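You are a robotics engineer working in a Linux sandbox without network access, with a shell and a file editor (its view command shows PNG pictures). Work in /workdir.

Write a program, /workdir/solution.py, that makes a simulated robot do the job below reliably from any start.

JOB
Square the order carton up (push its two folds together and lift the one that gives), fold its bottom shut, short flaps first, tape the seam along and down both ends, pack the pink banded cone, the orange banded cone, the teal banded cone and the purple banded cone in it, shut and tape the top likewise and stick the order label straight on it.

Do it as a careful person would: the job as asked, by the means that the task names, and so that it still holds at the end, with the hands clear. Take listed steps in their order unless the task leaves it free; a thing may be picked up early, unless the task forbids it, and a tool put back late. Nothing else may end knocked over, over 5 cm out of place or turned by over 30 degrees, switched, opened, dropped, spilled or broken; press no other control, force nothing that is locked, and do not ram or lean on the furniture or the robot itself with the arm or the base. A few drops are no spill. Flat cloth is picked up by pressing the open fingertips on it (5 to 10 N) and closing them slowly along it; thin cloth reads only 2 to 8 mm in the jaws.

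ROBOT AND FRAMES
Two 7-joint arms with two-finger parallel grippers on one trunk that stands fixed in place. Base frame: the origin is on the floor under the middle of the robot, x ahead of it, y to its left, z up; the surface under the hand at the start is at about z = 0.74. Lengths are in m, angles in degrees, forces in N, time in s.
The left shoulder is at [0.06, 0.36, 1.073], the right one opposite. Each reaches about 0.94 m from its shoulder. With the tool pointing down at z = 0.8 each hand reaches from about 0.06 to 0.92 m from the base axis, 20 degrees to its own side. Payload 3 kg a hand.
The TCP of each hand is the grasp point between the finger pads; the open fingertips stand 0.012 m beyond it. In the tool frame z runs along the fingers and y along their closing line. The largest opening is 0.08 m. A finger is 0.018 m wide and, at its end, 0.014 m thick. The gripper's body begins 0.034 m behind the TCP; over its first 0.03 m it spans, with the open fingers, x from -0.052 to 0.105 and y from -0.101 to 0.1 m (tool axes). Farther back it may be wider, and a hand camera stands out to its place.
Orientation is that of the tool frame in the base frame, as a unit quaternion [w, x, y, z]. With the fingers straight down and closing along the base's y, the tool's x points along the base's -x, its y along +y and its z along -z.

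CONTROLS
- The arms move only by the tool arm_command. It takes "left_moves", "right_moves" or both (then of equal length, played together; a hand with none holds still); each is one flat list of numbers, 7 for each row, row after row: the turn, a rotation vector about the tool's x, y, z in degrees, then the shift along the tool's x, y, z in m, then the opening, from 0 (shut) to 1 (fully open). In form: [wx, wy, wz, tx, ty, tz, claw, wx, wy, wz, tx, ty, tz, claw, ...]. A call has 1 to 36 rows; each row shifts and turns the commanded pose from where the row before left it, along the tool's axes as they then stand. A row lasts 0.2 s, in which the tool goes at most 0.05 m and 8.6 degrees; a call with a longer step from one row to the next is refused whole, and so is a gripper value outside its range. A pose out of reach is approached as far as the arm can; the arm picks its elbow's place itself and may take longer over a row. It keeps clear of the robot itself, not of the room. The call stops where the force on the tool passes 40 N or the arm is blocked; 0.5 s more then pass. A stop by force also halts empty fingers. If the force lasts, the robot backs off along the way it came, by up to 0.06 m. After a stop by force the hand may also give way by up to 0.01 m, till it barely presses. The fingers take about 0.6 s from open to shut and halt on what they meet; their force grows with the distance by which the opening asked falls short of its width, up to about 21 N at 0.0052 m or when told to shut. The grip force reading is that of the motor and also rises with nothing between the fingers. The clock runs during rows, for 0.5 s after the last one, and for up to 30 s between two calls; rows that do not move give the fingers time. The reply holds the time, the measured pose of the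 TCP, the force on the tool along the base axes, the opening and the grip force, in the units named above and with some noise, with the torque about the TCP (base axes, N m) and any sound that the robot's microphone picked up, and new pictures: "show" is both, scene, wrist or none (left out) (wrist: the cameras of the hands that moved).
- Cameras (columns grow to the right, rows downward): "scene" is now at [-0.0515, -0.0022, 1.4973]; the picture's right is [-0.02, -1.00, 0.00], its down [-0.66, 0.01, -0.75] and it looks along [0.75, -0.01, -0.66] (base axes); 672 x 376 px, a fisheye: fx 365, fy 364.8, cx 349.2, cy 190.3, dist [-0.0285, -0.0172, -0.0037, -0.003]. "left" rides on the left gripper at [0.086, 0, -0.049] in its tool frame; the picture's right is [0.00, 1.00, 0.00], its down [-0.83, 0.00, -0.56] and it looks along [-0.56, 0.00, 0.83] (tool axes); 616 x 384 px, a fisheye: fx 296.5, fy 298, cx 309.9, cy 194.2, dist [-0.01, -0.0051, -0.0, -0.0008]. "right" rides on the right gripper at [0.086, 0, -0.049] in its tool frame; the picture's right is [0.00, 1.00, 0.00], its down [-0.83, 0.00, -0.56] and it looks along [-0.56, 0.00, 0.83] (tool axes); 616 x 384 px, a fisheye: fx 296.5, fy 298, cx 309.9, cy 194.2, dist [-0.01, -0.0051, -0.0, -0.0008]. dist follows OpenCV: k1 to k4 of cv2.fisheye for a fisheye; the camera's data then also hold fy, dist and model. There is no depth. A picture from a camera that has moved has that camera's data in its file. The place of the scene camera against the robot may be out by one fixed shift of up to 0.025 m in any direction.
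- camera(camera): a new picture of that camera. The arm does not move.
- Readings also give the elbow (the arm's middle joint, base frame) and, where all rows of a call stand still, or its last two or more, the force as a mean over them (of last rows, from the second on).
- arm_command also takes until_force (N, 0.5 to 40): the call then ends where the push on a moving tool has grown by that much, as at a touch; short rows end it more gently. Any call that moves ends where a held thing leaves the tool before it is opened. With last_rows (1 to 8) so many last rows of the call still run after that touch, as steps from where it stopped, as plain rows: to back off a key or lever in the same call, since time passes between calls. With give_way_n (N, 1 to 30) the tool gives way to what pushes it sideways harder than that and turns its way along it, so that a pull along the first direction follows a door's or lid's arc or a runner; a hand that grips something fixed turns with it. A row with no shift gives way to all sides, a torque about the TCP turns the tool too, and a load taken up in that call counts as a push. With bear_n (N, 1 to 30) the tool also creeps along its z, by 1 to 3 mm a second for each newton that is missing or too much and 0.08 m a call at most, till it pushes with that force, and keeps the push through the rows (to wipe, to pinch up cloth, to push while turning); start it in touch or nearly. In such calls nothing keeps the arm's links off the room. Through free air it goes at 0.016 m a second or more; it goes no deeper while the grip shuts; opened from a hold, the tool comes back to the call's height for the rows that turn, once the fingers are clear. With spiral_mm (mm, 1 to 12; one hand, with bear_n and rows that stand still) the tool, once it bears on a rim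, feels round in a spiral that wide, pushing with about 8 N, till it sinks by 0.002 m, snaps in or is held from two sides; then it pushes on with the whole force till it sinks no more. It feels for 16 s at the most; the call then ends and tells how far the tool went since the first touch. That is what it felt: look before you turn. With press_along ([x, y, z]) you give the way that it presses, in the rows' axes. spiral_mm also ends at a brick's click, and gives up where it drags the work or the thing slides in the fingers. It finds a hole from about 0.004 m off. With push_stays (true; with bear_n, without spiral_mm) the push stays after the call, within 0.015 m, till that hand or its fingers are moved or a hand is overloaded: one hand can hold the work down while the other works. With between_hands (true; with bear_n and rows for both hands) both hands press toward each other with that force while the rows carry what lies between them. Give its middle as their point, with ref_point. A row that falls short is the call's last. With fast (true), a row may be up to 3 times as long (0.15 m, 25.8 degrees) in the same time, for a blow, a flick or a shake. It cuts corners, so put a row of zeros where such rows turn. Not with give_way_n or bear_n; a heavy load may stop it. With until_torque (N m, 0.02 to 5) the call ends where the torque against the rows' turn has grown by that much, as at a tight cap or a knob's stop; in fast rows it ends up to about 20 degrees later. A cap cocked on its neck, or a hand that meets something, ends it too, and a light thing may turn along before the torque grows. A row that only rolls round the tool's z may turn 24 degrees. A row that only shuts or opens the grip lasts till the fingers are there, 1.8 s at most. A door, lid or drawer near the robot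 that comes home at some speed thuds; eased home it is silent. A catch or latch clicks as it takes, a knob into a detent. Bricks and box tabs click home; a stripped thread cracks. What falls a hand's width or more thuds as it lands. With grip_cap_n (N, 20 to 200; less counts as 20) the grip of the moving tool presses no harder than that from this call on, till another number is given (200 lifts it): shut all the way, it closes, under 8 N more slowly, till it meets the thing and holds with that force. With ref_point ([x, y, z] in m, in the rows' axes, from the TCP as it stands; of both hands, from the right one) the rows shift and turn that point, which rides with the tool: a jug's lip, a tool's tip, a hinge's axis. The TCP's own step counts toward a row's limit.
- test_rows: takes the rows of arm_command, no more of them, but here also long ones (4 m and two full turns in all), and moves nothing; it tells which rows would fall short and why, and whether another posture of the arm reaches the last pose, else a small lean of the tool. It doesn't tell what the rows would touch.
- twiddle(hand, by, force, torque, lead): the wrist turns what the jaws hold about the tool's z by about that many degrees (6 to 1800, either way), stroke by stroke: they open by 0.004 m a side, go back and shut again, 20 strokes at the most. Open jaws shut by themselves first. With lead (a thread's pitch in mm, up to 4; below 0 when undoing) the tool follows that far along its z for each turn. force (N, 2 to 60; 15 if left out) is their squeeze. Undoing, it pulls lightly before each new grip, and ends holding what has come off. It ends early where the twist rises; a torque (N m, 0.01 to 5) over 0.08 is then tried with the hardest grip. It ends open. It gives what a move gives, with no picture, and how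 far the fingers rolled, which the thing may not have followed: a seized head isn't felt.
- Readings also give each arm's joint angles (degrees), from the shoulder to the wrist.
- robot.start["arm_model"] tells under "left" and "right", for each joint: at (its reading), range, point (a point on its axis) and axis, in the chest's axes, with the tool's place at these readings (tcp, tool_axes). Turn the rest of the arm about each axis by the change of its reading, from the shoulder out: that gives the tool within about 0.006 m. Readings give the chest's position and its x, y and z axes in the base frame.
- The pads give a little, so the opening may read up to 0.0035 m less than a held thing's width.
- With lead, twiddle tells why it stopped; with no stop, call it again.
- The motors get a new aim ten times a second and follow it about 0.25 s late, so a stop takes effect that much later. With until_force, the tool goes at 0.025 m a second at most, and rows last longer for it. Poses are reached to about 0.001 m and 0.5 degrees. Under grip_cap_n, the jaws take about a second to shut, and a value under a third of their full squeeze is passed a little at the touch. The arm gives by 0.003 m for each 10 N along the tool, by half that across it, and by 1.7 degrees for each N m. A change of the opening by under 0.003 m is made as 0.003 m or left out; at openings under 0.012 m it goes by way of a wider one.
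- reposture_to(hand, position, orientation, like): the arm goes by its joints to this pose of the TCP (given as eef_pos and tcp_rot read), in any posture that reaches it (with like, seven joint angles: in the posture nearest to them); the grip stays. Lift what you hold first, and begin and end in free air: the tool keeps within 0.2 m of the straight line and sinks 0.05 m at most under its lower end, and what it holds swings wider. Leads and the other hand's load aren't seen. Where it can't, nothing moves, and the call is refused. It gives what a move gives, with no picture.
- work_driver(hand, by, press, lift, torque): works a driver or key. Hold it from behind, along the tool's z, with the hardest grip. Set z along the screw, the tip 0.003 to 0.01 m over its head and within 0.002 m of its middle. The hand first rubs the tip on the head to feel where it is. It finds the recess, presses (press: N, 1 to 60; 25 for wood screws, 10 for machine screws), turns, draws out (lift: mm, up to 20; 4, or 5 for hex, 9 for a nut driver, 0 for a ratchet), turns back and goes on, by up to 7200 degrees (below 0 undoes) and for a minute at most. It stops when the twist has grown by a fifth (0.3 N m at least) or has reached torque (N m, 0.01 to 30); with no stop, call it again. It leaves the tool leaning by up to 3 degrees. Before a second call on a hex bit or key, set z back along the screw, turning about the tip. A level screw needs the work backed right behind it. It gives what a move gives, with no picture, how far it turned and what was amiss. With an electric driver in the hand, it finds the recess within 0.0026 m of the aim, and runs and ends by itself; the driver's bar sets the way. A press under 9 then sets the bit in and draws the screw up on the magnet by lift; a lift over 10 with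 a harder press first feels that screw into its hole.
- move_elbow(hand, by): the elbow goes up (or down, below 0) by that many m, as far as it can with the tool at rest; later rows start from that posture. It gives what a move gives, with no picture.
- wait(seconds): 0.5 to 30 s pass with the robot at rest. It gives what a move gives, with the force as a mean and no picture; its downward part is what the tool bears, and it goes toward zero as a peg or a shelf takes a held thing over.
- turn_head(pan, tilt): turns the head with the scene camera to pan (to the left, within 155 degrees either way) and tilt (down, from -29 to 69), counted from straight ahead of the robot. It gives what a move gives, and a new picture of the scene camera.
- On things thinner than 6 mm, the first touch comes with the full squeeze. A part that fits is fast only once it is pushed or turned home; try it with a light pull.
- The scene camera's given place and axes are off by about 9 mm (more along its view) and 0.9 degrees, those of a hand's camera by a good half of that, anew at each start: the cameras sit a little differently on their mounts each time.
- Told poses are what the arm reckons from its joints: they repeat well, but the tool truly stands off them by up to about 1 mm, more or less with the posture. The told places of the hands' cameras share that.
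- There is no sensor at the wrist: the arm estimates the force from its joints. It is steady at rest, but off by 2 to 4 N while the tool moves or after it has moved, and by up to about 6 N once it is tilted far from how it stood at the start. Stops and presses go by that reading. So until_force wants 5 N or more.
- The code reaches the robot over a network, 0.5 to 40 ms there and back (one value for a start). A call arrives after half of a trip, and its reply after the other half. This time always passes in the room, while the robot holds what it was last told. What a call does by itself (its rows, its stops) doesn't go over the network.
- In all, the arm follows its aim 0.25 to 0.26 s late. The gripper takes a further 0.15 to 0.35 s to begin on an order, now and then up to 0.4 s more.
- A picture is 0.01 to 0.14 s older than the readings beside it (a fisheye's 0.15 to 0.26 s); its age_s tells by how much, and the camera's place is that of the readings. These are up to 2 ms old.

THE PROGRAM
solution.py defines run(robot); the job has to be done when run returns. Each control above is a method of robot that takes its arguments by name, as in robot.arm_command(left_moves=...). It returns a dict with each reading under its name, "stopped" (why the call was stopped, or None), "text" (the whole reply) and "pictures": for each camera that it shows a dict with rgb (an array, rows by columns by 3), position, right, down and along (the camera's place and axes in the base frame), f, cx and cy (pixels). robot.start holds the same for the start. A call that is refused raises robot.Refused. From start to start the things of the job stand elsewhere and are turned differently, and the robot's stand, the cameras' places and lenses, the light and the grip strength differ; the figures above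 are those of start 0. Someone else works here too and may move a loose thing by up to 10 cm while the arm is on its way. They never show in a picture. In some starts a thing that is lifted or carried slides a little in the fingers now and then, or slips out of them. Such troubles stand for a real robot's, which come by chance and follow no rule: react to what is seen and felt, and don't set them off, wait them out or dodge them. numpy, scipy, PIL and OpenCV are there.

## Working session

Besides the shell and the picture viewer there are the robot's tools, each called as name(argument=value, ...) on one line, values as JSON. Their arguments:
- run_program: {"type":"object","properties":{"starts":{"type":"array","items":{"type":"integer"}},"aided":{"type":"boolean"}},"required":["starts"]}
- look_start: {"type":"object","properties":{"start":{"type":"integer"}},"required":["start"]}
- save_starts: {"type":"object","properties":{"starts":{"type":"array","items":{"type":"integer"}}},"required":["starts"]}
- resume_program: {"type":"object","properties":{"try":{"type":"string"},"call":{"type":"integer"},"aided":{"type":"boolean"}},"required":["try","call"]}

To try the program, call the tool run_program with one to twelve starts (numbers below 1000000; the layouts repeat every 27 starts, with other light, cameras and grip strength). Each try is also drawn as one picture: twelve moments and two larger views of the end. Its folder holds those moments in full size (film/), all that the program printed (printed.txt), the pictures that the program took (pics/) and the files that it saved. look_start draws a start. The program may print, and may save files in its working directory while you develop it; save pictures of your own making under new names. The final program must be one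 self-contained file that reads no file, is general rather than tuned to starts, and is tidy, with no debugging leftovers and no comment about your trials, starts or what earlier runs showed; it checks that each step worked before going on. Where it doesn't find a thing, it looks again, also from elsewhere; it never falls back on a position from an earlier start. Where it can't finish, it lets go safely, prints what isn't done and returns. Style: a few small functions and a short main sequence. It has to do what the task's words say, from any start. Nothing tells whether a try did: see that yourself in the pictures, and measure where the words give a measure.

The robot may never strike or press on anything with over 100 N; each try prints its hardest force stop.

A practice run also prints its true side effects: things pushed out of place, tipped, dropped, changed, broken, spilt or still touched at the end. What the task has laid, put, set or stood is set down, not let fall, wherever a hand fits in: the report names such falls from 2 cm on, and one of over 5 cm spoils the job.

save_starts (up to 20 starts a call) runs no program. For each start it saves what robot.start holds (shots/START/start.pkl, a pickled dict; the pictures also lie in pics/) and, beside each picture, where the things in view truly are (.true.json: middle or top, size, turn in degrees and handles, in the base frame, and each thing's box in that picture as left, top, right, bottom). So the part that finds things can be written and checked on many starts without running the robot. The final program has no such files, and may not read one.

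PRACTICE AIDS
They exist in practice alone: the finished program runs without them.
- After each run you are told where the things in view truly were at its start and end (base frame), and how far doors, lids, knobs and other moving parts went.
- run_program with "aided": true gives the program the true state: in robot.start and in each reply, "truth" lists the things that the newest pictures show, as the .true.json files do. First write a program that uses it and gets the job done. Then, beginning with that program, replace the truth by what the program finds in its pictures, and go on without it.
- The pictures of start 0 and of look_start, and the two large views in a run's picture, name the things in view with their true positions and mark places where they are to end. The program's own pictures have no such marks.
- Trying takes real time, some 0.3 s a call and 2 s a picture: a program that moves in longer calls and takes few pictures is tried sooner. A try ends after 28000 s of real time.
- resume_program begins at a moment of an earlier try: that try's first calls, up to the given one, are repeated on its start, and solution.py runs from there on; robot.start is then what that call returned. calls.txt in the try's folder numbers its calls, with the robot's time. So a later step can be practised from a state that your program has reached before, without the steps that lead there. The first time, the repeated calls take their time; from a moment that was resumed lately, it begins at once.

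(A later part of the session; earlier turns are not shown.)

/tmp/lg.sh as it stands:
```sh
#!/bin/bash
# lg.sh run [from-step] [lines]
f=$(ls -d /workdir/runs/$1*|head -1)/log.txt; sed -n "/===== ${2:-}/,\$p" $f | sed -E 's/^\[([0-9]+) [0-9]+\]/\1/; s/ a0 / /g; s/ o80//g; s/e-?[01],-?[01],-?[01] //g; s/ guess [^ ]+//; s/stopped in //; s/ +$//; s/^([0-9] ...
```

run_program(starts=[115,118,119,120,123,126,130,131], aided=true)

```text
start 115: the program ran to its end; ended at 378 s after 222 calls; force stops 2, the hardest at 40 N; side effects: none; picture: runs/076_start115/film.png
truly, at the start (base frame, m): pink banded cone middle [0.88, -0.23, 0.787], turned 104.0 degrees; order carton inside top [0.584, 0.044, 0.818], turned -77.0 degrees; orange banded cone middle [0.635, -0.274, 0.787], turned -136.0 degrees; teal banded cone middle [0.554, -0.25, 0.787], turned -117.0 degrees; purple banded cone middle [0.653, -0.453, 0.787], turned -73.0 degrees; order label middle [0.783, -0.354, 0.815], turned -102.0 degrees; order carton left bottom flap middle [0.538, 0.065, 0.748], turned to 0.0 degrees (shut 90.0, open 0.0); order carton front bottom flap middle [0.541, 0.034, 0.742], turned to 0.0 degrees (shut 90.0, open 0.0); order carton left wall middle [0.631, 0.085, 0.748], turned to 2.0 degrees (shut 90.0, open 0.0); order carton back bottom flap middle [0.574, -0.112, 0.751], turned to 0.0 degrees (shut 90.0, open 0.0); order carton right bottom flap middle [0.584, -0.14, 0.744], turned to -0.0 degrees (shut 90.0, open 0.0)
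truly, at the end (base frame, m): order carton middle [0.611, 0.084, 0.876], turned -102.0 degrees; pink banded cone middle [0.543, -0.649, 0.787], turned 104.0 degrees; orange banded cone middle [0.715, -0.54, 0.787], turned -136.0 degrees; teal banded cone middle [0.604, -0.56, 0.787], turned -117.0 degrees; purple banded cone middle [0.544, -0.47, 0.787], turned -73.0 degrees; order label middle [0.783, -0.354, 0.815], turned -102.0 degrees; order carton right bottom flap middle [0.599, -0.093, 0.971], turned to -0.0 degrees (shut 90.0, open 0.0); order carton front bottom flap middle [0.611, 0.084, 0.975], turned to 0.1 degrees (shut 90.0, open 0.0); order carton back bottom flap middle [0.639, -0.066, 0.975], turned to -7.1 degrees (shut 90.0, open 0.0); order carton left bottom flap middle [0.646, 0.113, 0.971], turned to 0.0 degrees (shut 90.0, open 0.0); order carton right wall middle [0.599, -0.094, 0.876], turned to 19.2 degrees (shut 90.0, open 0.0); order carton back wall middle [0.634, -0.065, 0.876], turned to 160.8 degrees (shut 90.0, open 0.0); order carton right top flap middle [0.6, -0.093, 0.782], turned to 1.3 degrees (shut 90.0, open 0.0); order carton front top flap middle [0.612, 0.084, 0.778], turned to 0.9 degrees (shut 90.0, open 0.0)
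truly, parts that move: order carton left bottom flap turns from 90 (shut) to 0 (open) degrees: 0 at the start, 0 to 0 on the way, 0 at the end; order carton front bottom flap turns from 90 (shut) to 0 (open) degrees: 0 at the start, 0 to 0.1 on the way, 0.1 at the end; order carton left wall turns from 90 (shut) to 0 (open) degrees: 2 at the start, 2 to 68.3 on the way, 19.2 at the end; order carton back bottom flap turns from 90 (shut) to 0 (open) degrees: 0 at the start, -25.6 to 0 on the way, -7.1 at the end; order carton right bottom flap turns from 90 (shut) to 0 (open) degrees: -0 at the start, -0 to -0 on the way, -0 at the end; order carton back wall turns from 90 (shut) to 0 (open) degrees: 178 at the start, 111.7 to 178 on the way, 160.8 at the end; order carton back top flap turns from 90 (shut) to 0 (open) degrees: 0 at the start, -1.2 to 0 on the way, -1 at the end; order carton left top flap turns from 90 (shut) to 0 (open) degrees: 0 at the start, -1.4 to 0 on the way, -1.4 at the end
FAILED square Failed('the carton is not to be seen as it should be')

start 118: the program ran to its end; ended at 355 s after 194 calls; force stops 1, the hardest at 40 N; side effects: none; picture: runs/076_start118/film.png
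truly, at the start (base frame, m): pink banded cone middle [0.542, -0.283, 0.787], turned 2.0 degrees; order carton inside top [0.455, 0.2, 0.818], turned -79.0 degrees; orange banded cone middle [0.469, -0.262, 0.787], turned 142.0 degrees; teal banded cone middle [0.419, -0.171, 0.787], turned 25.0 degrees; purple banded cone middle [0.653, -0.239, 0.787], turned 153.0 degrees; order label middle [0.564, -0.107, 0.815], turned -87.0 degrees; order carton back wall middle [0.537, 0.063, 0.751], turned to 178.0 degrees (shut 90.0, open 0.0); order carton left wall middle [0.503, 0.24, 0.748], turned to 2.0 degrees (shut 90.0, open 0.0); order carton back bottom flap middle [0.439, 0.045, 0.751], turned to 0.0 degrees (shut 90.0, open 0.0); order carton front bottom flap middle [0.412, 0.192, 0.742], turned to 0.0 degrees (shut 90.0, open 0.0); order carton left bottom flap middle [0.41, 0.222, 0.748], turned to 0.0 degrees (shut 90.0, open 0.0); order carton back top flap middle [0.634, 0.081, 0.751], turned to 0.0 degrees (shut 90.0, open 0.0); order carton front top flap middle [0.606, 0.229, 0.742], turned to 0.0 degrees (shut 90.0, open 0.0); order carton left top flap middle [0.597, 0.258, 0.748], turned to 0.0 degrees (shut 90.0, open 0.0); order carton right bottom flap middle [0.449, 0.016, 0.744], turned to -0.0 degrees (shut 90.0, open 0.0); label feeder middle [0.59, -0.106, 0.777], turned -87.0 degrees
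truly, at the end (base frame, m): pink banded cone middle [0.635, -0.47, 0.787], turned 1.0 degrees; order carton inside top [0.46, 0.195, 0.818], turned -133.0 degrees; orange banded cone middle [0.527, -0.47, 0.787], turned 142.0 degrees; teal banded cone middle [0.416, -0.471, 0.787], turned 25.0 degrees; purple banded cone middle [0.486, -0.57, 0.787], turned 153.0 degrees; order label middle [0.564, -0.107, 0.815], turned -87.0 degrees; order carton back top flap middle [0.468, -0.019, 0.758], turned to 0.0 degrees (shut 90.0, open 0.0); order carton left bottom flap middle [0.451, 0.245, 0.752], turned to 0.0 degrees (shut 90.0, open 0.0); label feeder middle [0.59, -0.106, 0.777], turned -87.0 degrees; order carton front bottom flap middle [0.428, 0.226, 0.742], turned to 0.3 degrees (shut 90.0, open 0.0)
truly, parts that move: order carton back wall turns from 90 (shut) to 0 (open) degrees: 178 at the start, 111.2 to 178 on the way, 175.2 at the end; order carton left wall turns from 90 (shut) to 0 (open) degrees: 2 at the start, 2 to 68.9 on the way, 4.8 at the end; order carton back bottom flap turns from 90 (shut) to 0 (open) degrees: 0 at the start, 0 to 0.8 on the way, 0.6 at the end; order carton front bottom flap turns from 90 (shut) to 0 (open) degrees: 0 at the start, 0 to 0.3 on the way, 0.3 at the end; order carton left bottom flap turns from 90 (shut) to 0 (open) degrees: 0 at the start, 0 to 0 on the way, 0 at the end; order carton back top flap turns from 90 (shut) to 0 (open) degrees: 0 at the start, 0 to 0 on the way, 0 at the end; order carton front top flap turns from 90 (shut) to 0 (open) degrees: 0 at the start, 0 to 0.1 on the way, 0.1 at the end; order carton left top flap turns from 90 (shut) to 0 (open) degrees: 0 at the start, 0 to 0 on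 the way, 0 at the end
FAILED stand Failed('the opened carton could not be taken')

start 119: the program ran to its end; ended at 365 s after 220 calls; force stops 5, the hardest at 40 N; side effects: none; picture: runs/076_start119/film.png
truly, at the start (base frame, m): pink banded cone middle [0.427, -0.252, 0.787], turned 176.0 degrees; order carton inside top [0.495, 0.058, 0.819], turned -60.0 degrees; orange banded cone middle [0.565, -0.37, 0.787], turned -93.0 degrees; teal banded cone middle [0.516, -0.248, 0.787], turned 4.0 degrees; purple banded cone middle [0.46, -0.337, 0.787], turned -170.0 degrees; order label middle [0.713, -0.316, 0.815], turned -71.0 degrees; order carton left bottom flap middle [0.445, 0.064, 0.748], turned to 0.0 degrees (shut 90.0, open 0.0); order carton front bottom flap middle [0.457, 0.036, 0.742], turned to -0.0 degrees (shut 90.0, open 0.0); order carton back bottom flap middle [0.532, -0.094, 0.751], turned to 0.0 degrees (shut 90.0, open 0.0); order carton left wall middle [0.528, 0.112, 0.748], turned to 2.0 degrees (shut 90.0, open 0.0); order carton back wall middle [0.617, -0.044, 0.751], turned to 178.0 degrees (shut 90.0, open 0.0); order carton right bottom flap middle [0.55, -0.118, 0.744], turned to -0.0 degrees (shut 90.0, open 0.0); order carton left top flap middle [0.61, 0.159, 0.748], turned to 0.0 degrees (shut 90.0, open 0.0); order carton front top flap middle [0.629, 0.135, 0.742], turned to -0.0 degrees (shut 90.0, open 0.0); order carton back top flap middle [0.703, 0.005, 0.751], turned to 0.0 degrees (shut 90.0, open 0.0); red tape gun middle [0.617, 0.289, 0.769], turned 0.0 degrees
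truly, at the end (base frame, m): pink banded cone middle [0.625, -0.47, 0.787], turned 177.0 degrees; order carton inside top [0.494, -0.012, 0.818], turned -108.0 degrees; orange banded cone middle [0.445, -0.547, 0.787], turned -92.0 degrees; teal banded cone middle [0.554, -0.569, 0.787], turned 3.0 degrees; purple banded cone middle [0.514, -0.47, 0.787], turned -171.0 degrees; order label middle [0.713, -0.316, 0.815], turned -71.0 degrees; order carton left bottom flap middle [0.465, 0.029, 0.748], turned to 0.0 degrees (shut 90.0, open 0.0); order carton left wall middle [0.555, 0.0, 0.748], turned to 2.0 degrees (shut 90.0, open 0.0)
truly, parts that move: order carton left bottom flap turns from 90 (shut) to 0 (open) degrees: 0 at the start, 0 to 0 on the way, 0 at the end; order carton front bottom flap turns from 90 (shut) to 0 (open) degrees: -0 at the start, -0 to 0.3 on the way, 0.3 at the end; order carton back bottom flap turns from 90 (shut) to 0 (open) degrees: 0 at the start, 0 to 0 on the way, 0 at the end; order carton left wall turns from 90 (shut) to 0 (open) degrees: 2 at the start, 2 to 4.8 on the way, 2 at the end; order carton back wall turns from 90 (shut) to 0 (open) degrees: 178 at the start, 175.2 to 178 on the way, 178 at the end; order carton right bottom flap turns from 90 (shut) to 0 (open) degrees: -0 at the start, -0 to -0 on the way, -0 at the end; order carton left top flap turns from 90 (shut) to 0 (open) degrees: 0 at the start, 0 to 0 on the way, 0 at the end; order carton front top flap turns from 90 (shut) to 0 (open) degrees: -0 at the start, -0 to 0.1 on the way, 0.1 at the end
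FAILED open Failed('the carton would not open')

start 120: the program ran to its end; ended at 95 s after 65 calls; force stops 0; side effects: none; picture: runs/076_start120/film.png
truly, at the start (base frame, m): pink banded cone middle [0.499, -0.146, 0.787], turned 137.0 degrees; order carton inside top [0.473, 0.18, 0.818], turned -94.0 degrees; orange banded cone middle [0.355, -0.334, 0.787], turned -144.0 degrees; teal banded cone middle [0.395, -0.179, 0.787], turned -158.0 degrees; purple banded cone middle [0.484, -0.325, 0.787], turned -40.0 degrees; order label middle [0.609, -0.153, 0.815], turned -82.0 degrees; leaflet middle [0.799, 0.23, 0.873], turned -103.0 degrees; order carton left top flap middle [0.624, 0.2, 0.748], turned to 0.0 degrees (shut 90.0, open 0.0); order carton front top flap middle [0.626, 0.17, 0.742], turned to 0.0 degrees (shut 90.0, open 0.0); order carton left wall middle [0.529, 0.206, 0.748], turned to 2.0 degrees (shut 90.0, open 0.0); order carton back top flap middle [0.616, 0.02, 0.751], turned to 0.0 degrees (shut 90.0, open 0.0); label feeder middle [0.635, -0.149, 0.777], turned -82.0 degrees; order carton back wall middle [0.517, 0.027, 0.751], turned to 178.0 degrees (shut 90.0, open 0.0); order carton right wall middle [0.515, -0.003, 0.744], turned to 2.0 degrees (shut 90.0, open 0.0); order carton left bottom flap middle [0.435, 0.213, 0.748], turned to 0.0 degrees (shut 90.0, open 0.0); red tape gun middle [0.485, 0.379, 0.769], turned 4.0 degrees
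truly, at the end (base frame, m): pink banded cone middle [0.499, -0.146, 0.787], turned 137.0 degrees; order carton inside top [0.473, 0.18, 0.818], turned -94.0 degrees; orange banded cone middle [0.522, -0.471, 0.787], turned -144.0 degrees; teal banded cone middle [0.395, -0.179, 0.787], turned -158.0 degrees; purple banded cone middle [0.51, -0.264, 0.758], turned -20.0 degrees; order label middle [0.609, -0.153, 0.815], turned -82.0 degrees; red tape gun middle [0.485, 0.379, 0.769], turned 4.0 degrees; order carton left wall middle [0.529, 0.206, 0.748], turned to 2.0 degrees (shut 90.0, open 0.0); order carton left bottom flap middle [0.435, 0.213, 0.748], turned to 0.0 degrees (shut 90.0, open 0.0)
truly, parts that move: order carton left top flap turns from 90 (shut) to 0 (open) degrees: 0 at the start, 0 to 0 on the way, 0 at the end; order carton front top flap turns from 90 (shut) to 0 (open) degrees: 0 at the start, 0 to 0 on the way, 0 at the end; order carton left wall turns from 90 (shut) to 0 (open) degrees: 2 at the start, 2 to 2 on the way, 2 at the end; order carton back top flap turns from 90 (shut) to 0 (open) degrees: 0 at the start, 0 to 0 on the way, 0 at the end; order carton back wall turns from 90 (shut) to 0 (open) degrees: 178 at the start, 178 to 178 on the way, 178 at the end; order carton right wall turns from 90 (shut) to 0 (open) degrees: 2 at the start, 2 to 2 on the way, 2 at the end; order carton left bottom flap turns from 90 (shut) to 0 (open) degrees: 0 at the start, 0 to 0 on the way, 0 at the end; order carton back bottom flap turns from 90 (shut) to 0 (open) degrees: 0 at the start, 0 to 0 on the way, 0 at the end
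FAILED bench Failed('the purple is not to be seen as it should be')

start 123: the program ran to its end; ended at 1002 s after 588 calls; force stops 0; side effects: none; picture: runs/076_start123/film.png
truly, at the start (base frame, m): pink banded cone middle [0.478, -0.234, 0.787], turned -130.0 degrees; order carton inside top [0.516, 0.137, 0.818], turned -88.0 degrees; orange banded cone middle [0.562, -0.394, 0.787], turned -152.0 degrees; teal banded cone middle [0.733, -0.346, 0.787], turned 143.0 degrees; purple banded cone middle [0.771, -0.168, 0.787], turned 122.0 degrees; order label middle [0.612, -0.196, 0.815], turned -113.0 degrees; label feeder middle [0.636, -0.207, 0.777], turned -113.0 degrees; order carton back bottom flap middle [0.477, -0.014, 0.751], turned to 0.0 degrees (shut 90.0, open 0.0); order carton right bottom flap middle [0.482, -0.044, 0.744], turned to -0.0 degrees (shut 90.0, open 0.0); order carton front bottom flap middle [0.472, 0.135, 0.742], turned to 0.0 degrees (shut 90.0, open 0.0); order carton left bottom flap middle [0.474, 0.166, 0.748], turned to 0.0 degrees (shut 90.0, open 0.0); order carton back wall middle [0.576, -0.011, 0.751], turned to 178.0 degrees (shut 90.0, open 0.0)
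truly, at the end (base frame, m): order carton middle [0.493, 0.148, 0.802], turned -1.0 degrees; order label middle [0.493, 0.033, 0.865], turned -92.0 degrees; order carton front top flap middle [0.492, 0.109, 0.863], turned to 90.2 degrees (shut 90.0, open 0.0); order carton right top flap middle [0.558, 0.07, 0.859], turned to 89.9 degrees (shut 90.0, open 0.0); order carton left top flap middle [0.42, 0.072, 0.859], turned to 89.9 degrees (shut 90.0, open 0.0); order carton back top flap middle [0.486, 0.032, 0.863], turned to 90.2 degrees (shut 90.0, open 0.0); label feeder middle [0.636, -0.207, 0.777], turned -113.0 degrees; red tape gun middle [0.59, 0.338, 0.769], turned 7.0 degrees; order carton left wall middle [0.382, 0.073, 0.802], turned to 91.2 degrees (shut 90.0, open 0.0)
truly, parts that move: order carton back bottom flap turns from 90 (shut) to 0 (open) degrees: 0 at the start, -19.2 to 90.4 on the way, 90 at the end; order carton right bottom flap turns from 90 (shut) to 0 (open) degrees: -0 at the start, -0 to 101.8 on the way, 89.7 at the end; order carton front bottom flap turns from 90 (shut) to 0 (open) degrees: 0 at the start, -0.1 to 90.3 on the way, 90 at the end; order carton left bottom flap turns from 90 (shut) to 0 (open) degrees: 0 at the start, 0 to 100.7 on the way, 89.7 at the end; order carton back wall turns from 90 (shut) to 0 (open) degrees: 178 at the start, 45 to 178 on the way, 88.8 at the end; order carton left wall turns from 90 (shut) to 0 (open) degrees: 2 at the start, 2 to 135 on the way, 91.2 at the end; order carton back top flap turns from 90 (shut) to 0 (open) degrees: 0 at the start, -48.9 to 90.4 on the way, 90.2 at the end; order carton left top flap turns from 90 (shut) to 0 (open) degrees: 0 at the start, -23.7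 to 90.6 on the way, 89.9 at the end

start 126: the program ran to its end; ended at 73 s after 57 calls; force stops 0; side effects: none; picture: runs/076_start126/film.png
truly, at the start (base frame, m): pink banded cone middle [0.455, -0.083, 0.787], turned 139.0 degrees; order carton inside top [0.402, 0.271, 0.818], turned -93.0 degrees; orange banded cone middle [0.583, -0.242, 0.787], turned -137.0 degrees; teal banded cone middle [0.364, -0.031, 0.787], turned -119.0 degrees; purple banded cone middle [0.369, -0.171, 0.787], turned 125.0 degrees; order label middle [0.599, -0.057, 0.815], turned -85.0 degrees; order carton front top flap middle [0.556, 0.262, 0.742], turned to 0.0 degrees (shut 90.0, open 0.0); order carton left top flap middle [0.554, 0.293, 0.748], turned to 0.0 degrees (shut 90.0, open 0.0); order carton back top flap middle [0.547, 0.113, 0.751], turned to 0.0 degrees (shut 90.0, open 0.0); order carton left wall middle [0.459, 0.298, 0.748], turned to 2.0 degrees (shut 90.0, open 0.0); order carton right top flap middle [0.541, 0.083, 0.744], turned to -0.0 degrees (shut 90.0, open 0.0); order carton back wall middle [0.448, 0.119, 0.751], turned to 178.0 degrees (shut 90.0, open 0.0); label feeder middle [0.625, -0.055, 0.777], turned -85.0 degrees; order carton right wall middle [0.446, 0.088, 0.744], turned to 2.0 degrees (shut 90.0, open 0.0); leaflet middle [0.84, 0.234, 0.873], turned -93.0 degrees; order carton left bottom flap middle [0.364, 0.304, 0.748], turned to 0.0 degrees (shut 90.0, open 0.0)
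truly, at the end (base frame, m): pink banded cone middle [0.455, -0.083, 0.787], turned 139.0 degrees; order carton inside top [0.402, 0.271, 0.818], turned -93.0 degrees; orange banded cone middle [0.583, -0.242, 0.787], turned -137.0 degrees; teal banded cone middle [0.364, -0.031, 0.787], turned -119.0 degrees; purple banded cone middle [0.369, -0.171, 0.787], turned 125.0 degrees; order label middle [0.599, -0.057, 0.815], turned -85.0 degrees; order carton left top flap middle [0.554, 0.293, 0.748], turned to 0.0 degrees (shut 90.0, open 0.0); order carton left wall middle [0.459, 0.298, 0.748], turned to 2.0 degrees (shut 90.0, open 0.0); order carton front top flap middle [0.556, 0.262, 0.742], turned to 0.0 degrees (shut 90.0, open 0.0); order carton back top flap middle [0.547, 0.113, 0.751], turned to 0.0 degrees (shut 90.0, open 0.0); order carton back wall middle [0.448, 0.119, 0.751], turned to 178.0 degrees (shut 90.0, open 0.0); order carton left bottom flap middle [0.364, 0.304, 0.748], turned to 0.0 degrees (shut 90.0, open 0.0); order carton front bottom flap middle [0.358, 0.274, 0.742], turned to 0.0 degrees (shut 90.0, open 0.0); order carton right wall middle [0.446, 0.088, 0.744], turned to 2.0 degrees (shut 90.0, open 0.0); order carton back bottom flap middle [0.349, 0.124, 0.751], turned to 0.0 degrees (shut 90.0, open 0.0); red tape gun middle [0.479, 0.473, 0.769], turned 3.0 degrees
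truly, parts that move: order carton front top flap turns from 90 (shut) to 0 (open) degrees: 0 at the start, 0 to 0 on the way, 0 at the end; order carton left top flap turns from 90 (shut) to 0 (open) degrees: 0 at the start, 0 to 0 on the way, 0 at the end; order carton back top flap turns from 90 (shut) to 0 (open) degrees: 0 at the start, 0 to 0 on the way, 0 at the end; order carton left wall turns from 90 (shut) to 0 (open) degrees: 2 at the start, 2 to 2 on the way, 2 at the end; order carton right top flap turns from 90 (shut) to 0 (open) degrees: -0 at the start, -0 to -0 on the way, -0 at the end; order carton back wall turns from 90 (shut) to 0 (open) degrees: 178 at the start, 178 to 178 on the way, 178 at the end; order carton right wall turns from 90 (shut) to 0 (open) degrees: 2 at the start, 2 to 2 on the way, 2 at the end; order carton left bottom flap turns from 90 (shut) to 0 (open) degrees: 0 at the start, 0 to 0 on the way, 0 at the end
FAILED find Failed('not found: edge')

start 130: the program ran to its end; ended at 1171 s after 691 calls; force stops 2, the hardest at 40 N; side effects: none; picture: runs/076_start130/film.png
truly, at the start (base frame, m): pink banded cone middle [0.479, -0.284, 0.787], turned -75.0 degrees; order carton inside top [0.538, 0.113, 0.818], turned -88.0 degrees; orange banded cone middle [0.443, -0.189, 0.787], turned 71.0 degrees; teal banded cone middle [0.77, 0.071, 0.787], turned -177.0 degrees; purple banded cone middle [0.43, -0.1, 0.787], turned -58.0 degrees; order label middle [0.642, -0.22, 0.815], turned -114.0 degrees; label feeder middle [0.666, -0.231, 0.777], turned -114.0 degrees; order carton left bottom flap middle [0.496, 0.141, 0.748], turned to 0.0 degrees (shut 90.0, open 0.0); order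 carton front bottom flap middle [0.493, 0.111, 0.742], turned to 0.0 degrees (shut 90.0, open 0.0); order carton left wall middle [0.591, 0.145, 0.748], turned to 2.0 degrees (shut 90.0, open 0.0); order carton back bottom flap middle [0.499, -0.039, 0.751], turned to 0.0 degrees (shut 90.0, open 0.0); order carton left top flap middle [0.686, 0.149, 0.748], turned to 0.0 degrees (shut 90.0, open 0.0); order carton right bottom flap middle [0.504, -0.069, 0.744], turned to -0.0 degrees (shut 90.0, open 0.0); order carton back wall middle [0.598, -0.035, 0.751], turned to 178.0 degrees (shut 90.0, open 0.0); order carton front top flap middle [0.691, 0.119, 0.742], turned to 0.0 degrees (shut 90.0, open 0.0); order carton right wall middle [0.599, -0.065, 0.744], turned to 2.0 degrees (shut 90.0, open 0.0)
truly, at the end (base frame, m): order carton middle [0.496, 0.098, 0.802], turned 0.0 degrees; order label middle [0.499, -0.019, 0.865], turned -90.0 degrees; order carton front top flap middle [0.496, 0.06, 0.863], turned to 90.2 degrees (shut 90.0, open 0.0); order carton back top flap middle [0.493, -0.018, 0.863], turned to 90.2 degrees (shut 90.0, open 0.0); order carton right top flap middle [0.563, 0.023, 0.859], turned to 89.9 degrees (shut 90.0, open 0.0); order carton left top flap middle [0.426, 0.019, 0.859], turned to 89.9 degrees (shut 90.0, open 0.0); order carton back wall middle [0.493, -0.056, 0.802], turned to 88.5 degrees (shut 90.0, open 0.0); label feeder middle [0.665, -0.231, 0.777], turned -114.0 degrees; red tape gun middle [0.639, 0.324, 0.769], turned -1.0 degrees
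truly, parts that move: order carton left bottom flap turns from 90 (shut) to 0 (open) degrees: 0 at the start, 0 to 100.4 on the way, 89.7 at the end; order carton front bottom flap turns from 90 (shut) to 0 (open) degrees: 0 at the start, -1.4 to 90.3 on the way, 90 at the end; order carton left wall turns from 90 (shut) to 0 (open) degrees: 2 at the start, 2 to 135 on the way, 91.5 at the end; order carton back bottom flap turns from 90 (shut) to 0 (open) degrees: 0 at the start, -25.3 to 90.3 on the way, 90 at the end; order carton left top flap turns from 90 (shut) to 0 (open) degrees: 0 at the start, -23.7 to 90.6 on the way, 89.9 at the end; order carton right bottom flap turns from 90 (shut) to 0 (open) degrees: -0 at the start, -0 to 101.2 on the way, 89.7 at the end; order carton back wall turns from 90 (shut) to 0 (open) degrees: 178 at the start, 45 to 178 on the way, 88.5 at the end; order carton front top flap turns from 90 (shut) to 0 (open) degrees: 0 at the start, -49.2 to 90.4 on the way, 90.2 at the end

start 131: the program ran to its end; ended at 293 s after 160 calls; force stops 1, the hardest at 40 N; side effects: none; picture: runs/076_start131/film.png
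truly, at the start (base frame, m): pink banded cone middle [0.34, -0.103, 0.787], turned -3.0 degrees; order carton inside top [0.404, 0.194, 0.818], turned -84.0 degrees; orange banded cone middle [0.503, -0.168, 0.787], turned 64.0 degrees; teal banded cone middle [0.644, 0.068, 0.787], turned 112.0 degrees; purple banded cone middle [0.49, -0.287, 0.787], turned -40.0 degrees; order label middle [0.618, -0.103, 0.815], turned -112.0 degrees; order carton left top flap middle [0.549, 0.24, 0.748], turned to 0.0 degrees (shut 90.0, open 0.0); order carton front top flap middle [0.556, 0.211, 0.742], turned to 0.0 degrees (shut 90.0, open 0.0); order carton left wall middle [0.455, 0.23, 0.748], turned to 2.0 degrees (shut 90.0, open 0.0); order carton back top flap middle [0.573, 0.062, 0.751], turned to 0.0 degrees (shut 90.0, open 0.0); order carton back wall middle [0.474, 0.051, 0.751], turned to 178.0 degrees (shut 90.0, open 0.0); red tape gun middle [0.577, 0.434, 0.769], turned 0.0 degrees; order carton left bottom flap middle [0.361, 0.22, 0.748], turned to 0.0 degrees (shut 90.0, open 0.0); order carton front bottom flap middle [0.36, 0.19, 0.742], turned to 0.0 degrees (shut 90.0, open 0.0); label feeder middle [0.642, -0.113, 0.777], turned -112.0 degrees; order carton right wall middle [0.478, 0.021, 0.744], turned to 2.0 degrees (shut 90.0, open 0.0)
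truly, at the end (base frame, m): pink banded cone middle [0.628, -0.471, 0.787], turned -3.0 degrees; order carton inside top [0.47, 0.149, 0.819], turned -111.0 degrees; orange banded cone middle [0.407, -0.47, 0.787], turned 64.0 degrees; teal banded cone middle [0.556, -0.571, 0.787], turned 112.0 degrees; purple banded cone middle [0.518, -0.471, 0.787], turned -40.0 degrees; order label middle [0.618, -0.103, 0.815], turned -112.0 degrees; order carton back top flap middle [0.564, -0.033, 0.816], turned to -1.8 degrees (shut 90.0, open 0.0); order carton back wall middle [0.472, 0.003, 0.812], turned to 154.7 degrees (shut 90.0, open 0.0); order carton left bottom flap middle [0.447, 0.199, 0.777], turned to -0.0 degrees (shut 90.0, open 0.0); order carton right top flap middle [0.548, -0.067, 0.779], turned to 0.1 degrees (shut 90.0, open 0.0); order carton left wall middle [0.536, 0.165, 0.78], turned to 25.3 degrees (shut 90.0, open 0.0); order carton right wall middle [0.459, -0.033, 0.776], turned to 25.3 degrees (shut 90.0, open 0.0); order carton back bottom flap middle [0.38, 0.039, 0.809], turned to -0.2 degrees (shut 90.0, open 0.0); label feeder middle [0.642, -0.113, 0.777], turned -112.0 degrees; order carton left top flap middle [0.624, 0.13, 0.782], turned to 0.0 degrees (shut 90.0, open 0.0); order carton right bottom flap middle [0.371, 0.002, 0.774], turned to 0.1 degrees (shut 90.0, open 0.0)
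truly, parts that move: order carton left top flap turns from 90 (shut) to 0 (open) degrees: 0 at the start, 0 to 0 on the way, 0 at the end; order carton front top flap turns from 90 (shut) to 0 (open) degrees: 0 at the start, 0 to 0.7 on the way, 0.7 at the end; order carton left wall turns from 90 (shut) to 0 (open) degrees: 2 at the start, 2 to 56.6 on the way, 25.3 at the end; order carton back top flap turns from 90 (shut) to 0 (open) degrees: 0 at the start, -4.9 to 0 on the way, -1.8 at the end; order carton back wall turns from 90 (shut) to 0 (open) degrees: 178 at the start, 123.4 to 178 on the way, 154.7 at the end; order carton left bottom flap turns from 90 (shut) to 0 (open) degrees: 0 at the start, 0 to 0 on the way, -0 at the end; order carton front bottom flap turns from 90 (shut) to 0 (open) degrees: 0 at the start, 0 to 1.5 on the way, 1.2 at the end; order carton right wall turns from 90 (shut) to 0 (open) degrees: 2 at the start, 2 to 25.5 on the way, 25.3 at the end
FAILED stand Failed('the opened carton could not be taken')
```

```bash
cd /workdir; echo 126; /tmp/lg.sh 076_start126 find 40 | grep -E "fit.* wood [0-9]" | grep -v white; echo 120; /tmp/lg.sh 076_start120 bench 40 | cut -c1-150; echo 119; /tmp/lg.sh 076_start119 open 45 | cut -c1-160 | grep -v "press |"
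```

```text
126
  fit find_all [] wood 595,0,0.0 c0.81 s0.21
  fit find_all [] wood 592,0,0.0 c0.85 s0.23
  fit find_all [] wood 596,0,0.0 c0.78 s0.22
120
===== bench after call 19
23 pick_cone/approach | r 351,-332,880 F0,0,2 o68
  fit pick_cone/approach [7] orange 355,-332,0.0 c0.69 s0.69
26 pick_cone | r 354,-332,815 F1,0,2 o68
27 pick_cone | r 354,-332,815 F1,0,2 o34
28 pick_cone | r 354,-332,930 F0,0,0 o34
29 put_cone | r 522,-471,845 F0,1,0 o34
30 put_cone | r 522,-470,815 F0,1,3 o34 STOP row 1 (right hand): the force on the tool changed by as muc
31 put_cone | r 522,-470,815 F0,1,3 o68
32 put_cone | r 521,-470,935 F1,1,0 o68
36 pick_cone/approach | r 482,-324,880 F0,1,2 o68
  MOVED pick_cone/approach orange banded cone [ 355. -334.  787.   -0.    0.] [ 522. -471.  787.   -0.    0.]
  fit pick_cone/approach [8] purple 484,-324,0.0 c0.82 s0.67
39 pick_cone | r 484,-324,815 F0,1,2 o68
40 pick_cone | r 484,-324,815 F0,1,2 o34
41 pick_cone | r 484,-323,929 F0,1,-1 o34
42 put_cone | r 447,-400,935 e35,70,90 F0,1,1 o0 !q-3,-14,-3,157,-1,37,-5 STOP row 4 (right hand): the held thing left the tool; the comma heard: thud
43 put_cone | r 446,-400,935 F0,0,1 o68
44 put_cone | r 446,-400,1054 F0,0,0 o68
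AGAIN the purple cone could not be stood aside
48 pick_cone/approach | r 484,-324,880 F0,0,1 o68
  MOVED pick_cone/approach purple banded cone [ 484. -325.  787.   -0.    0.] [ 510. -264.  758.   -0.   95.]
  fit pick_cone/approach [9] purple 470,-289,0.0 c0.33 s0.49
  fit approach/look [10] purple 501,-290,1.1 a90 c0.41 s0.60
  fit approach/look [10, 11] purple 507,-296,-3.3 a90 c0.29 s0.55
  fit approach/look [10, 11, 12] purple 496,-297,-32.0 a90 c0.29 s0.48
 = pick_cone(room, colour, 0.075, choices, place)
  File "solution.py", line 907, in pick_cone
    spot = room.approach(colour, "right", lambda spot: (spot.at(z=0.14), axes))
  File "solution.py", line 657, in approach
    self.look(name, shape, hands=[hand], reach=0.25)
    ~~~~~~~~~^^^^^^^^^^^^^^^^^^^^^^^^^^^^^^^^^^^^^^^
  File "solution.py", line 647, in look
    raise Failed("the " + name + " is not to be seen as it should be")
<run_path>.Failed: the purple is not to be seen as it should be

119
===== open after call 71
  MOVED slide_flat/look teal banded cone [ 516. -248.  787.    0.    0.] [ 554. -569.  787.    0.    0.]
  fit slide_flat/look [11, 12] card 580,23,30.1 a90 c1.00 s0.58 true 580,21,119.9
  plan open_out/slide_flat 525,-107,-18.0 cost 0.48 here 4.32
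84 open_out/slide_flat | l 506,151,766 F0,-1,0 o0 | r 655,-105,765 F0,-1,1 o0
90 open_out/slide_flat | l 572,36,762 e2,2,4 F1,2,7 o0 | r 481,-246,766 e2,2,4 F-1,4,12 o0
AGAIN the flat carton could not be slid into the open
  fit slide_flat/look [13, 14] card 526,-105,-17.9 a90 c1.00 s0.61 true ? lw=2
  plan open_out/slide_flat 525,-106,-18.2 cost 0.06 here 0.06
103 open_out | l 589,88,759 F-1,-1,0 | r 464,-296,768 F0,0,1
104 open_out | l 589,88,753 e1,0,3 F-3,0,6 | r 464,-297,761 F0,1,0
105 open_out | l 588,84,753 e3,5,3 a1 F0,-1,-1 | r 466,-289,761 e-1,-3,1 F-1,0,0 STOP row 3 (left hand): the force on the tool passed its limit a
106 open_out | l 594,103,773 F1,0,0 | r 460,-308,781 F0,-1,-1
  fit open_out/look [15, 16] card 526,-105,-17.8 a2 c1.00 s0.62 true ? bw=178 lw=2
AGAIN the carton would not open
  fit slide_flat/look [17, 18] card 526,-105,-17.8 a90 c1.00 s0.61 true ? bw=178 lw=2
  plan open_out/slide_flat 526,-107,-18.2 cost 0.06 here 0.06
127 open_out | l 589,87,760 F-1,-2,0 | r 465,-296,770 F-1,-1,1
128 open_out | l 589,87,753 e1,-1,3 F0,-2,3 | r 465,-297,761 F0,-1,2
129 open_out | l 585,79,753 e0,1,3 F2,2,5 | r 468,-287,762 F-1,-2,0
135 open_out | l 585,76,753 e3,9,1 a1 F1,1,0 | r 469,-281,784 e-4,-10,-16 a3 F-3,-5,-1 !q14,18,-3,148,-21,21,-41 STOP row 17 (right hand): the force on the tool
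136 open_out | l 591,95,773 F0,-1,-2 | r 463,-299,804 F0,-1,0
  fit open_out/look [19, 20] card 525,-102,-17.6 a2 c1.00 s0.60 true ? lw=2
AGAIN the carton would not open
  fit slide_flat/look [21, 22] card 526,-102,-17.6 a90 c1.00 s0.61 true ? bw=178 lw=2
  plan open_out/slide_flat 524,-105,-18.5 cost 0.06 here 0.07
157 open_out | l 588,92,758 F0,-1,0 | r 465,-293,769 F0,0,2
158 open_out | l 588,92,753 e1,0,3 F1,-1,6 | r 465,-293,761 F-1,-2,2
159 open_out | l 587,88,753 e3,5,3 F0,-1,0 | r 467,-286,761 e-1,-3,0 F-2,-1,0 STOP row 3 (left hand): the force on the tool passed its limit a
160 open_out | l 592,107,773 F1,-2,-1 | r 460,-305,781 F0,0,-1
  fit open_out/look [23, 24] card 525,-102,-17.6 a2 c1.00 s0.61 true ? lw=2
AGAIN the carton would not open
  fit slide_flat/look [25, 26] card 525,-102,-17.6 a90 c1.00 s0.62 true ? bw=178 lw=2
  plan open_out/slide_flat 525,-105,-18.5 cost 0.06 here 0.07
181 open_out | l 587,91,759 F-1,-2,0 | r 465,-293,770 F-2,-1,0
```

```bash
cd /workdir; /tmp/lg.sh 076_start119 open 80 | grep -E "^(13[0-5]|18[1-9]|19[0-9]|2[01][0-9]) " | cut -c1-150; echo 118;  /tmp/lg.sh 076_start118 open 100 | grep -vE "slide_flat|MOVED" | cut -c1-150 | head -60
```

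```text
130 open_out/press | l 585,75,753 e3,6,3 a1 F4,13,4 | r 469,-283,761 e-2,-6,-1 F-5,-15,2
131 open_out/press | l 585,75,753 e5,12,3 a1 F5,25,7 | r 468,-282,759 e-4,-10,-2 a1 F-9,-28,1
132 open_out/press | l 585,75,753 e5,13,3 a1 F6,26,6 | r 468,-282,759 e-5,-11,-2 a1 F-10,-30,0
133 open_out/press | l 585,75,753 e5,14,3 a1 F6,27,6 | r 468,-282,759 e-5,-12,-2 a1 F-10,-29,1
134 open_out/press | l 585,75,753 e5,14,3 a1 F8,29,5 !q22,39,6,115,3,25,-84 | r 469,-282,759 e-5,-13,-2 a1 F-12,-32,0
135 open_out | l 585,76,753 e3,9,1 a1 F1,1,0 | r 469,-281,784 e-4,-10,-16 a3 F-3,-5,-1 !q14,18,-3,148,-21,21,-41 STOP row 17 (right hand): the force o
181 open_out | l 587,91,759 F-1,-2,0 | r 465,-293,770 F-2,-1,0
182 open_out | l 587,92,753 e1,0,3 F-3,1,6 | r 465,-294,762 F-1,0,1
183 open_out | l 587,86,753 e4,4,3 F0,-2,0 | r 468,-286,762 e0,-2,0 F-2,-1,1 STOP row 3 (left hand): the force on the tool passed its limit a
184 open_out | l 593,106,773 F2,-1,-1 | r 462,-306,782 F-1,0,0
205 open_out | l 587,91,759 F-1,-1,0 | r 464,-292,769 F-1,-2,1
206 open_out | l 587,92,753 e0,0,3 F-4,1,6 | r 464,-292,762 F-1,-1,2
207 open_out | l 585,84,753 e1,1,3 F3,4,6 | r 468,-283,762 F-1,-2,1
208 open_out/press | l 584,79,753 e4,7,3 a1 F6,14,6 | r 468,-279,760 e-3,-7,-2 F-7,-19,2
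209 open_out/press | l 584,79,753 e6,13,3 a1 F8,28,6 | r 468,-278,760 e-5,-12,-2 a1 F-10,-32,4
210 open_out/press | l 584,79,753 e6,14,3 a1 F8,32,6 !q22,39,6,115,3,25,-84 | r 468,-278,760 e-6,-13,-2 a1 F-11,-36,5
211 open_out | l 584,79,753 e4,8,1 a1 F0,1,0 | r 467,-279,764 e-6,-11,-36 a3 F-2,-4,2 !q15,21,-4,147,-22,18,-39 STOP row 6 (right hand): the force on 
212 open_out | l 591,98,773 F0,-2,0 | r 462,-297,785 F0,0,0
118
===== open after call 71
AGAIN the flat carton could not be slid into the open
102 open_out | l 580,255,758 F1,0,0 | r 329,-62,768 F-1,0,1
103 open_out | l 580,255,753 e0,-1,3 F-3,0,8 | r 329,-62,760 F0,0,4
104 open_out | l 575,249,753 e2,1,3 F3,3,5 | r 336,-54,760 F0,-2,2
105 open_out/press | l 572,245,753 e4,5,3 a1 F8,10,-1 | r 338,-51,758 e-4,-5,-2 a1 F-8,-10,2
106 open_out/press | l 572,245,754 e8,10,4 a1 F17,21,0 | r 338,-51,758 e-8,-9,-3 a1 F-17,-23,5
107 open_out/press | l 572,245,755 e8,11,5 a1 F18,24,1 | r 338,-51,757 e-8,-10,-3 a2 F-18,-25,6
108 open_out | l 572,245,753 e5,6,2 a1 F12,14,-2 | r 341,-47,798 e-4,-5,-2 a1 F-10,-14,3
109 open_out | l 573,247,754 e4,5,2 a1 F2,1,0 | r 380,1,882 e-19,-25,-7 F0,-1,1 !q27,9,21,141,-6,32,1 STOP row 30 (left hand): the force on the tool p
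110 open_out | l 585,262,774 F0,-1,-1 | r 367,-14,902 F1,0,0
  fit open_out/look [15, 16] card 458,101,-38.3 a17 c1.00 s0.66 true 412,140,51.9 bw=163 lw=17 rw=17
AGAIN the carton would not open
123 open_out | l 584,260,760 F1,0,1 | r 336,-53,805 F-1,-1,2
124 open_out | l 584,260,753 e0,0,2 F-1,-1,3 | r 336,-53,797 F1,-1,3
125 open_out | l 578,253,753 e1,1,2 F2,2,4 | r 342,-46,797 F0,-1,2
126 open_out/press | l 575,250,753 F2,2,3 | r 345,-43,798 F0,-1,1
127 open_out/press | l 575,250,753 e2,4,1 F8,8,2 | r 345,-42,796 e-3,-3,0 a1 F-6,-9,5
128 open_out/press | l 574,250,753 e3,5,2 F10,10,1 | r 345,-42,796 e-3,-4,0 a1 F-7,-11,5
129 open_out | l 575,251,753 e3,5,1 F8,11,1 | r 352,-34,824 e-3,-4,0 a1 F-8,-14,7
130 open_out | l 581,258,756 e8,11,4 a3 F20,23,3 | r 400,27,895 e-3,-4,6 F-18,-21,23
131 open_out | r 367,-16,869 F-2,-1,1
132 open_out | l 585,262,772 F-1,-1,1 | r 354,-30,889 F-1,0,0
  fit open_out/look [17, 18] card 455,98,-38.6 a24 c1.00 s0.64 true 458,103,51.9 bw=156 lw=24 rw=24
===== stand after call 140
  plan stand_up 448,10,16.7 cost 1.38 here 71.49
  plan stand_up 485,62,-16.4 cost 0.25 here 5.27
  SHORT stand_up/fly right  row 10 (row 10: the arm would meet the other arm; short by 0.042 m and 0.0 degrees)
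  SHORT stand_up/fly right  row 1 (row 1: the arm would meet the other arm; short by 0.043 m and 0.0 degrees)
144 stand_up/fly | r 347,163,956 e17,-30,25 F-2,-1,0 o48 !q42,50,48,82,-64,116,52
144 stand_up/fly | r 347,163,956 e17,-30,25 F-2,-1,0 o48 !q42,50,48,82,-64,116,52
  SHORT stand_up right  row 1 (row 1: the arm would meet the other arm; short by 0.043 m and 0.0 degrees)
146 stand_up | r 354,158,813 F-2,0,0 o48
146 stand_up | r 354,158,813 F-2,0,0 o48
147 stand_up | r 353,158,813 F-2,0,0 o0
  SHORT stand_up right  row 4 (row 4: the arm would meet the other arm; short by 0.025 m and 0.0 degrees)
  SHORT stand_up right  row 1 (row 1: the arm would meet the other arm; short by 0.035 m and 0.0 degrees)
149 stand_up | r 330,192,860 e0,-1,-70 F-2,-1,0 o48 !q49,62,44,73,-67,113,55
149 stand_up | r 330,192,860 e0,-1,-70 F-2,-1,0 o48 !q49,62,44,73,-67,113,55
  SHORT fly/clear right  row 1 (row 1: the arm would meet the other arm; short by 0.045 m and 0.0 degrees)
  fit stand_up/look [19, 20] card 454,99,-41.1 a15 c1.00 s0.60 true 433,120,49.5 bw=168 lw=12 rw=12
AGAIN the opened carton could not be taken
  SHORT stand_up/fly right  row 10 (row 10: the arm would meet the other arm; short by 0.043 m and 0.0 degrees)
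  SHORT stand_up/fly right  row 1 (row 1: the arm would meet the other arm; short by 0.044 m and 0.0 degrees)
162 stand_up/fly | r 346,163,936 e17,-30,27 F-3,-1,-1 o48 !q40,55,52,80,-67,119,55
162 stand_up/fly | r 346,163,936 e17,-30,27 F-3,-1,-1 o48 !q40,55,52,80,-67,119,55
  SHORT stand_up right  row 1 (row 1: the arm would meet the other arm; short by 0.044 m and 0.0 degrees)
164 stand_up | r 349,158,791 F-2,0,3 o48
164 stand_up | r 349,158,791 F-2,0,3 o48
165 stand_up | r 349,158,791 F-1,0,1 o0
  SHORT stand_up right  row 4 (row 4: the arm would meet the other arm; short by 0.006 m and 0.0 degrees)
  SHORT stand_up right  row 1 (row 1: the arm would meet the other arm; short by 0.025 m and 0.0 degrees)
167 stand_up | r 328,193,858 e0,0,-51 F-2,0,0 o48 !q48,65,48,70,-69,117,57
167 stand_up | r 328,193,858 e0,0,-51 F-2,0,0 o48 !q48,65,48,70,-69,117,57
  SHORT fly/clear right  row 1 (row 1: the arm would meet the other arm; short by 0.039 m and 0.0 degrees)
  fit stand_up/look [21, 22] card 448,101,-43.1 a15 c0.87 s0.47 true 429,122,47.0 bw=174
AGAIN the opened carton could not be taken
  SHORT stand_up/fly right  row 9 (row 9: the arm would meet the other arm; short by 0.022 m and 0.0 degrees)
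  SHORT stand_up/fly right  row 1 (row 1: the arm would meet the other arm; short by 0.011 m and 0.0 degrees)
180 stand_up/fly | r 342,169,935 e17,-30,27 F-2,-2,1 o48 !q36,65,65,76,-77,129,58
```

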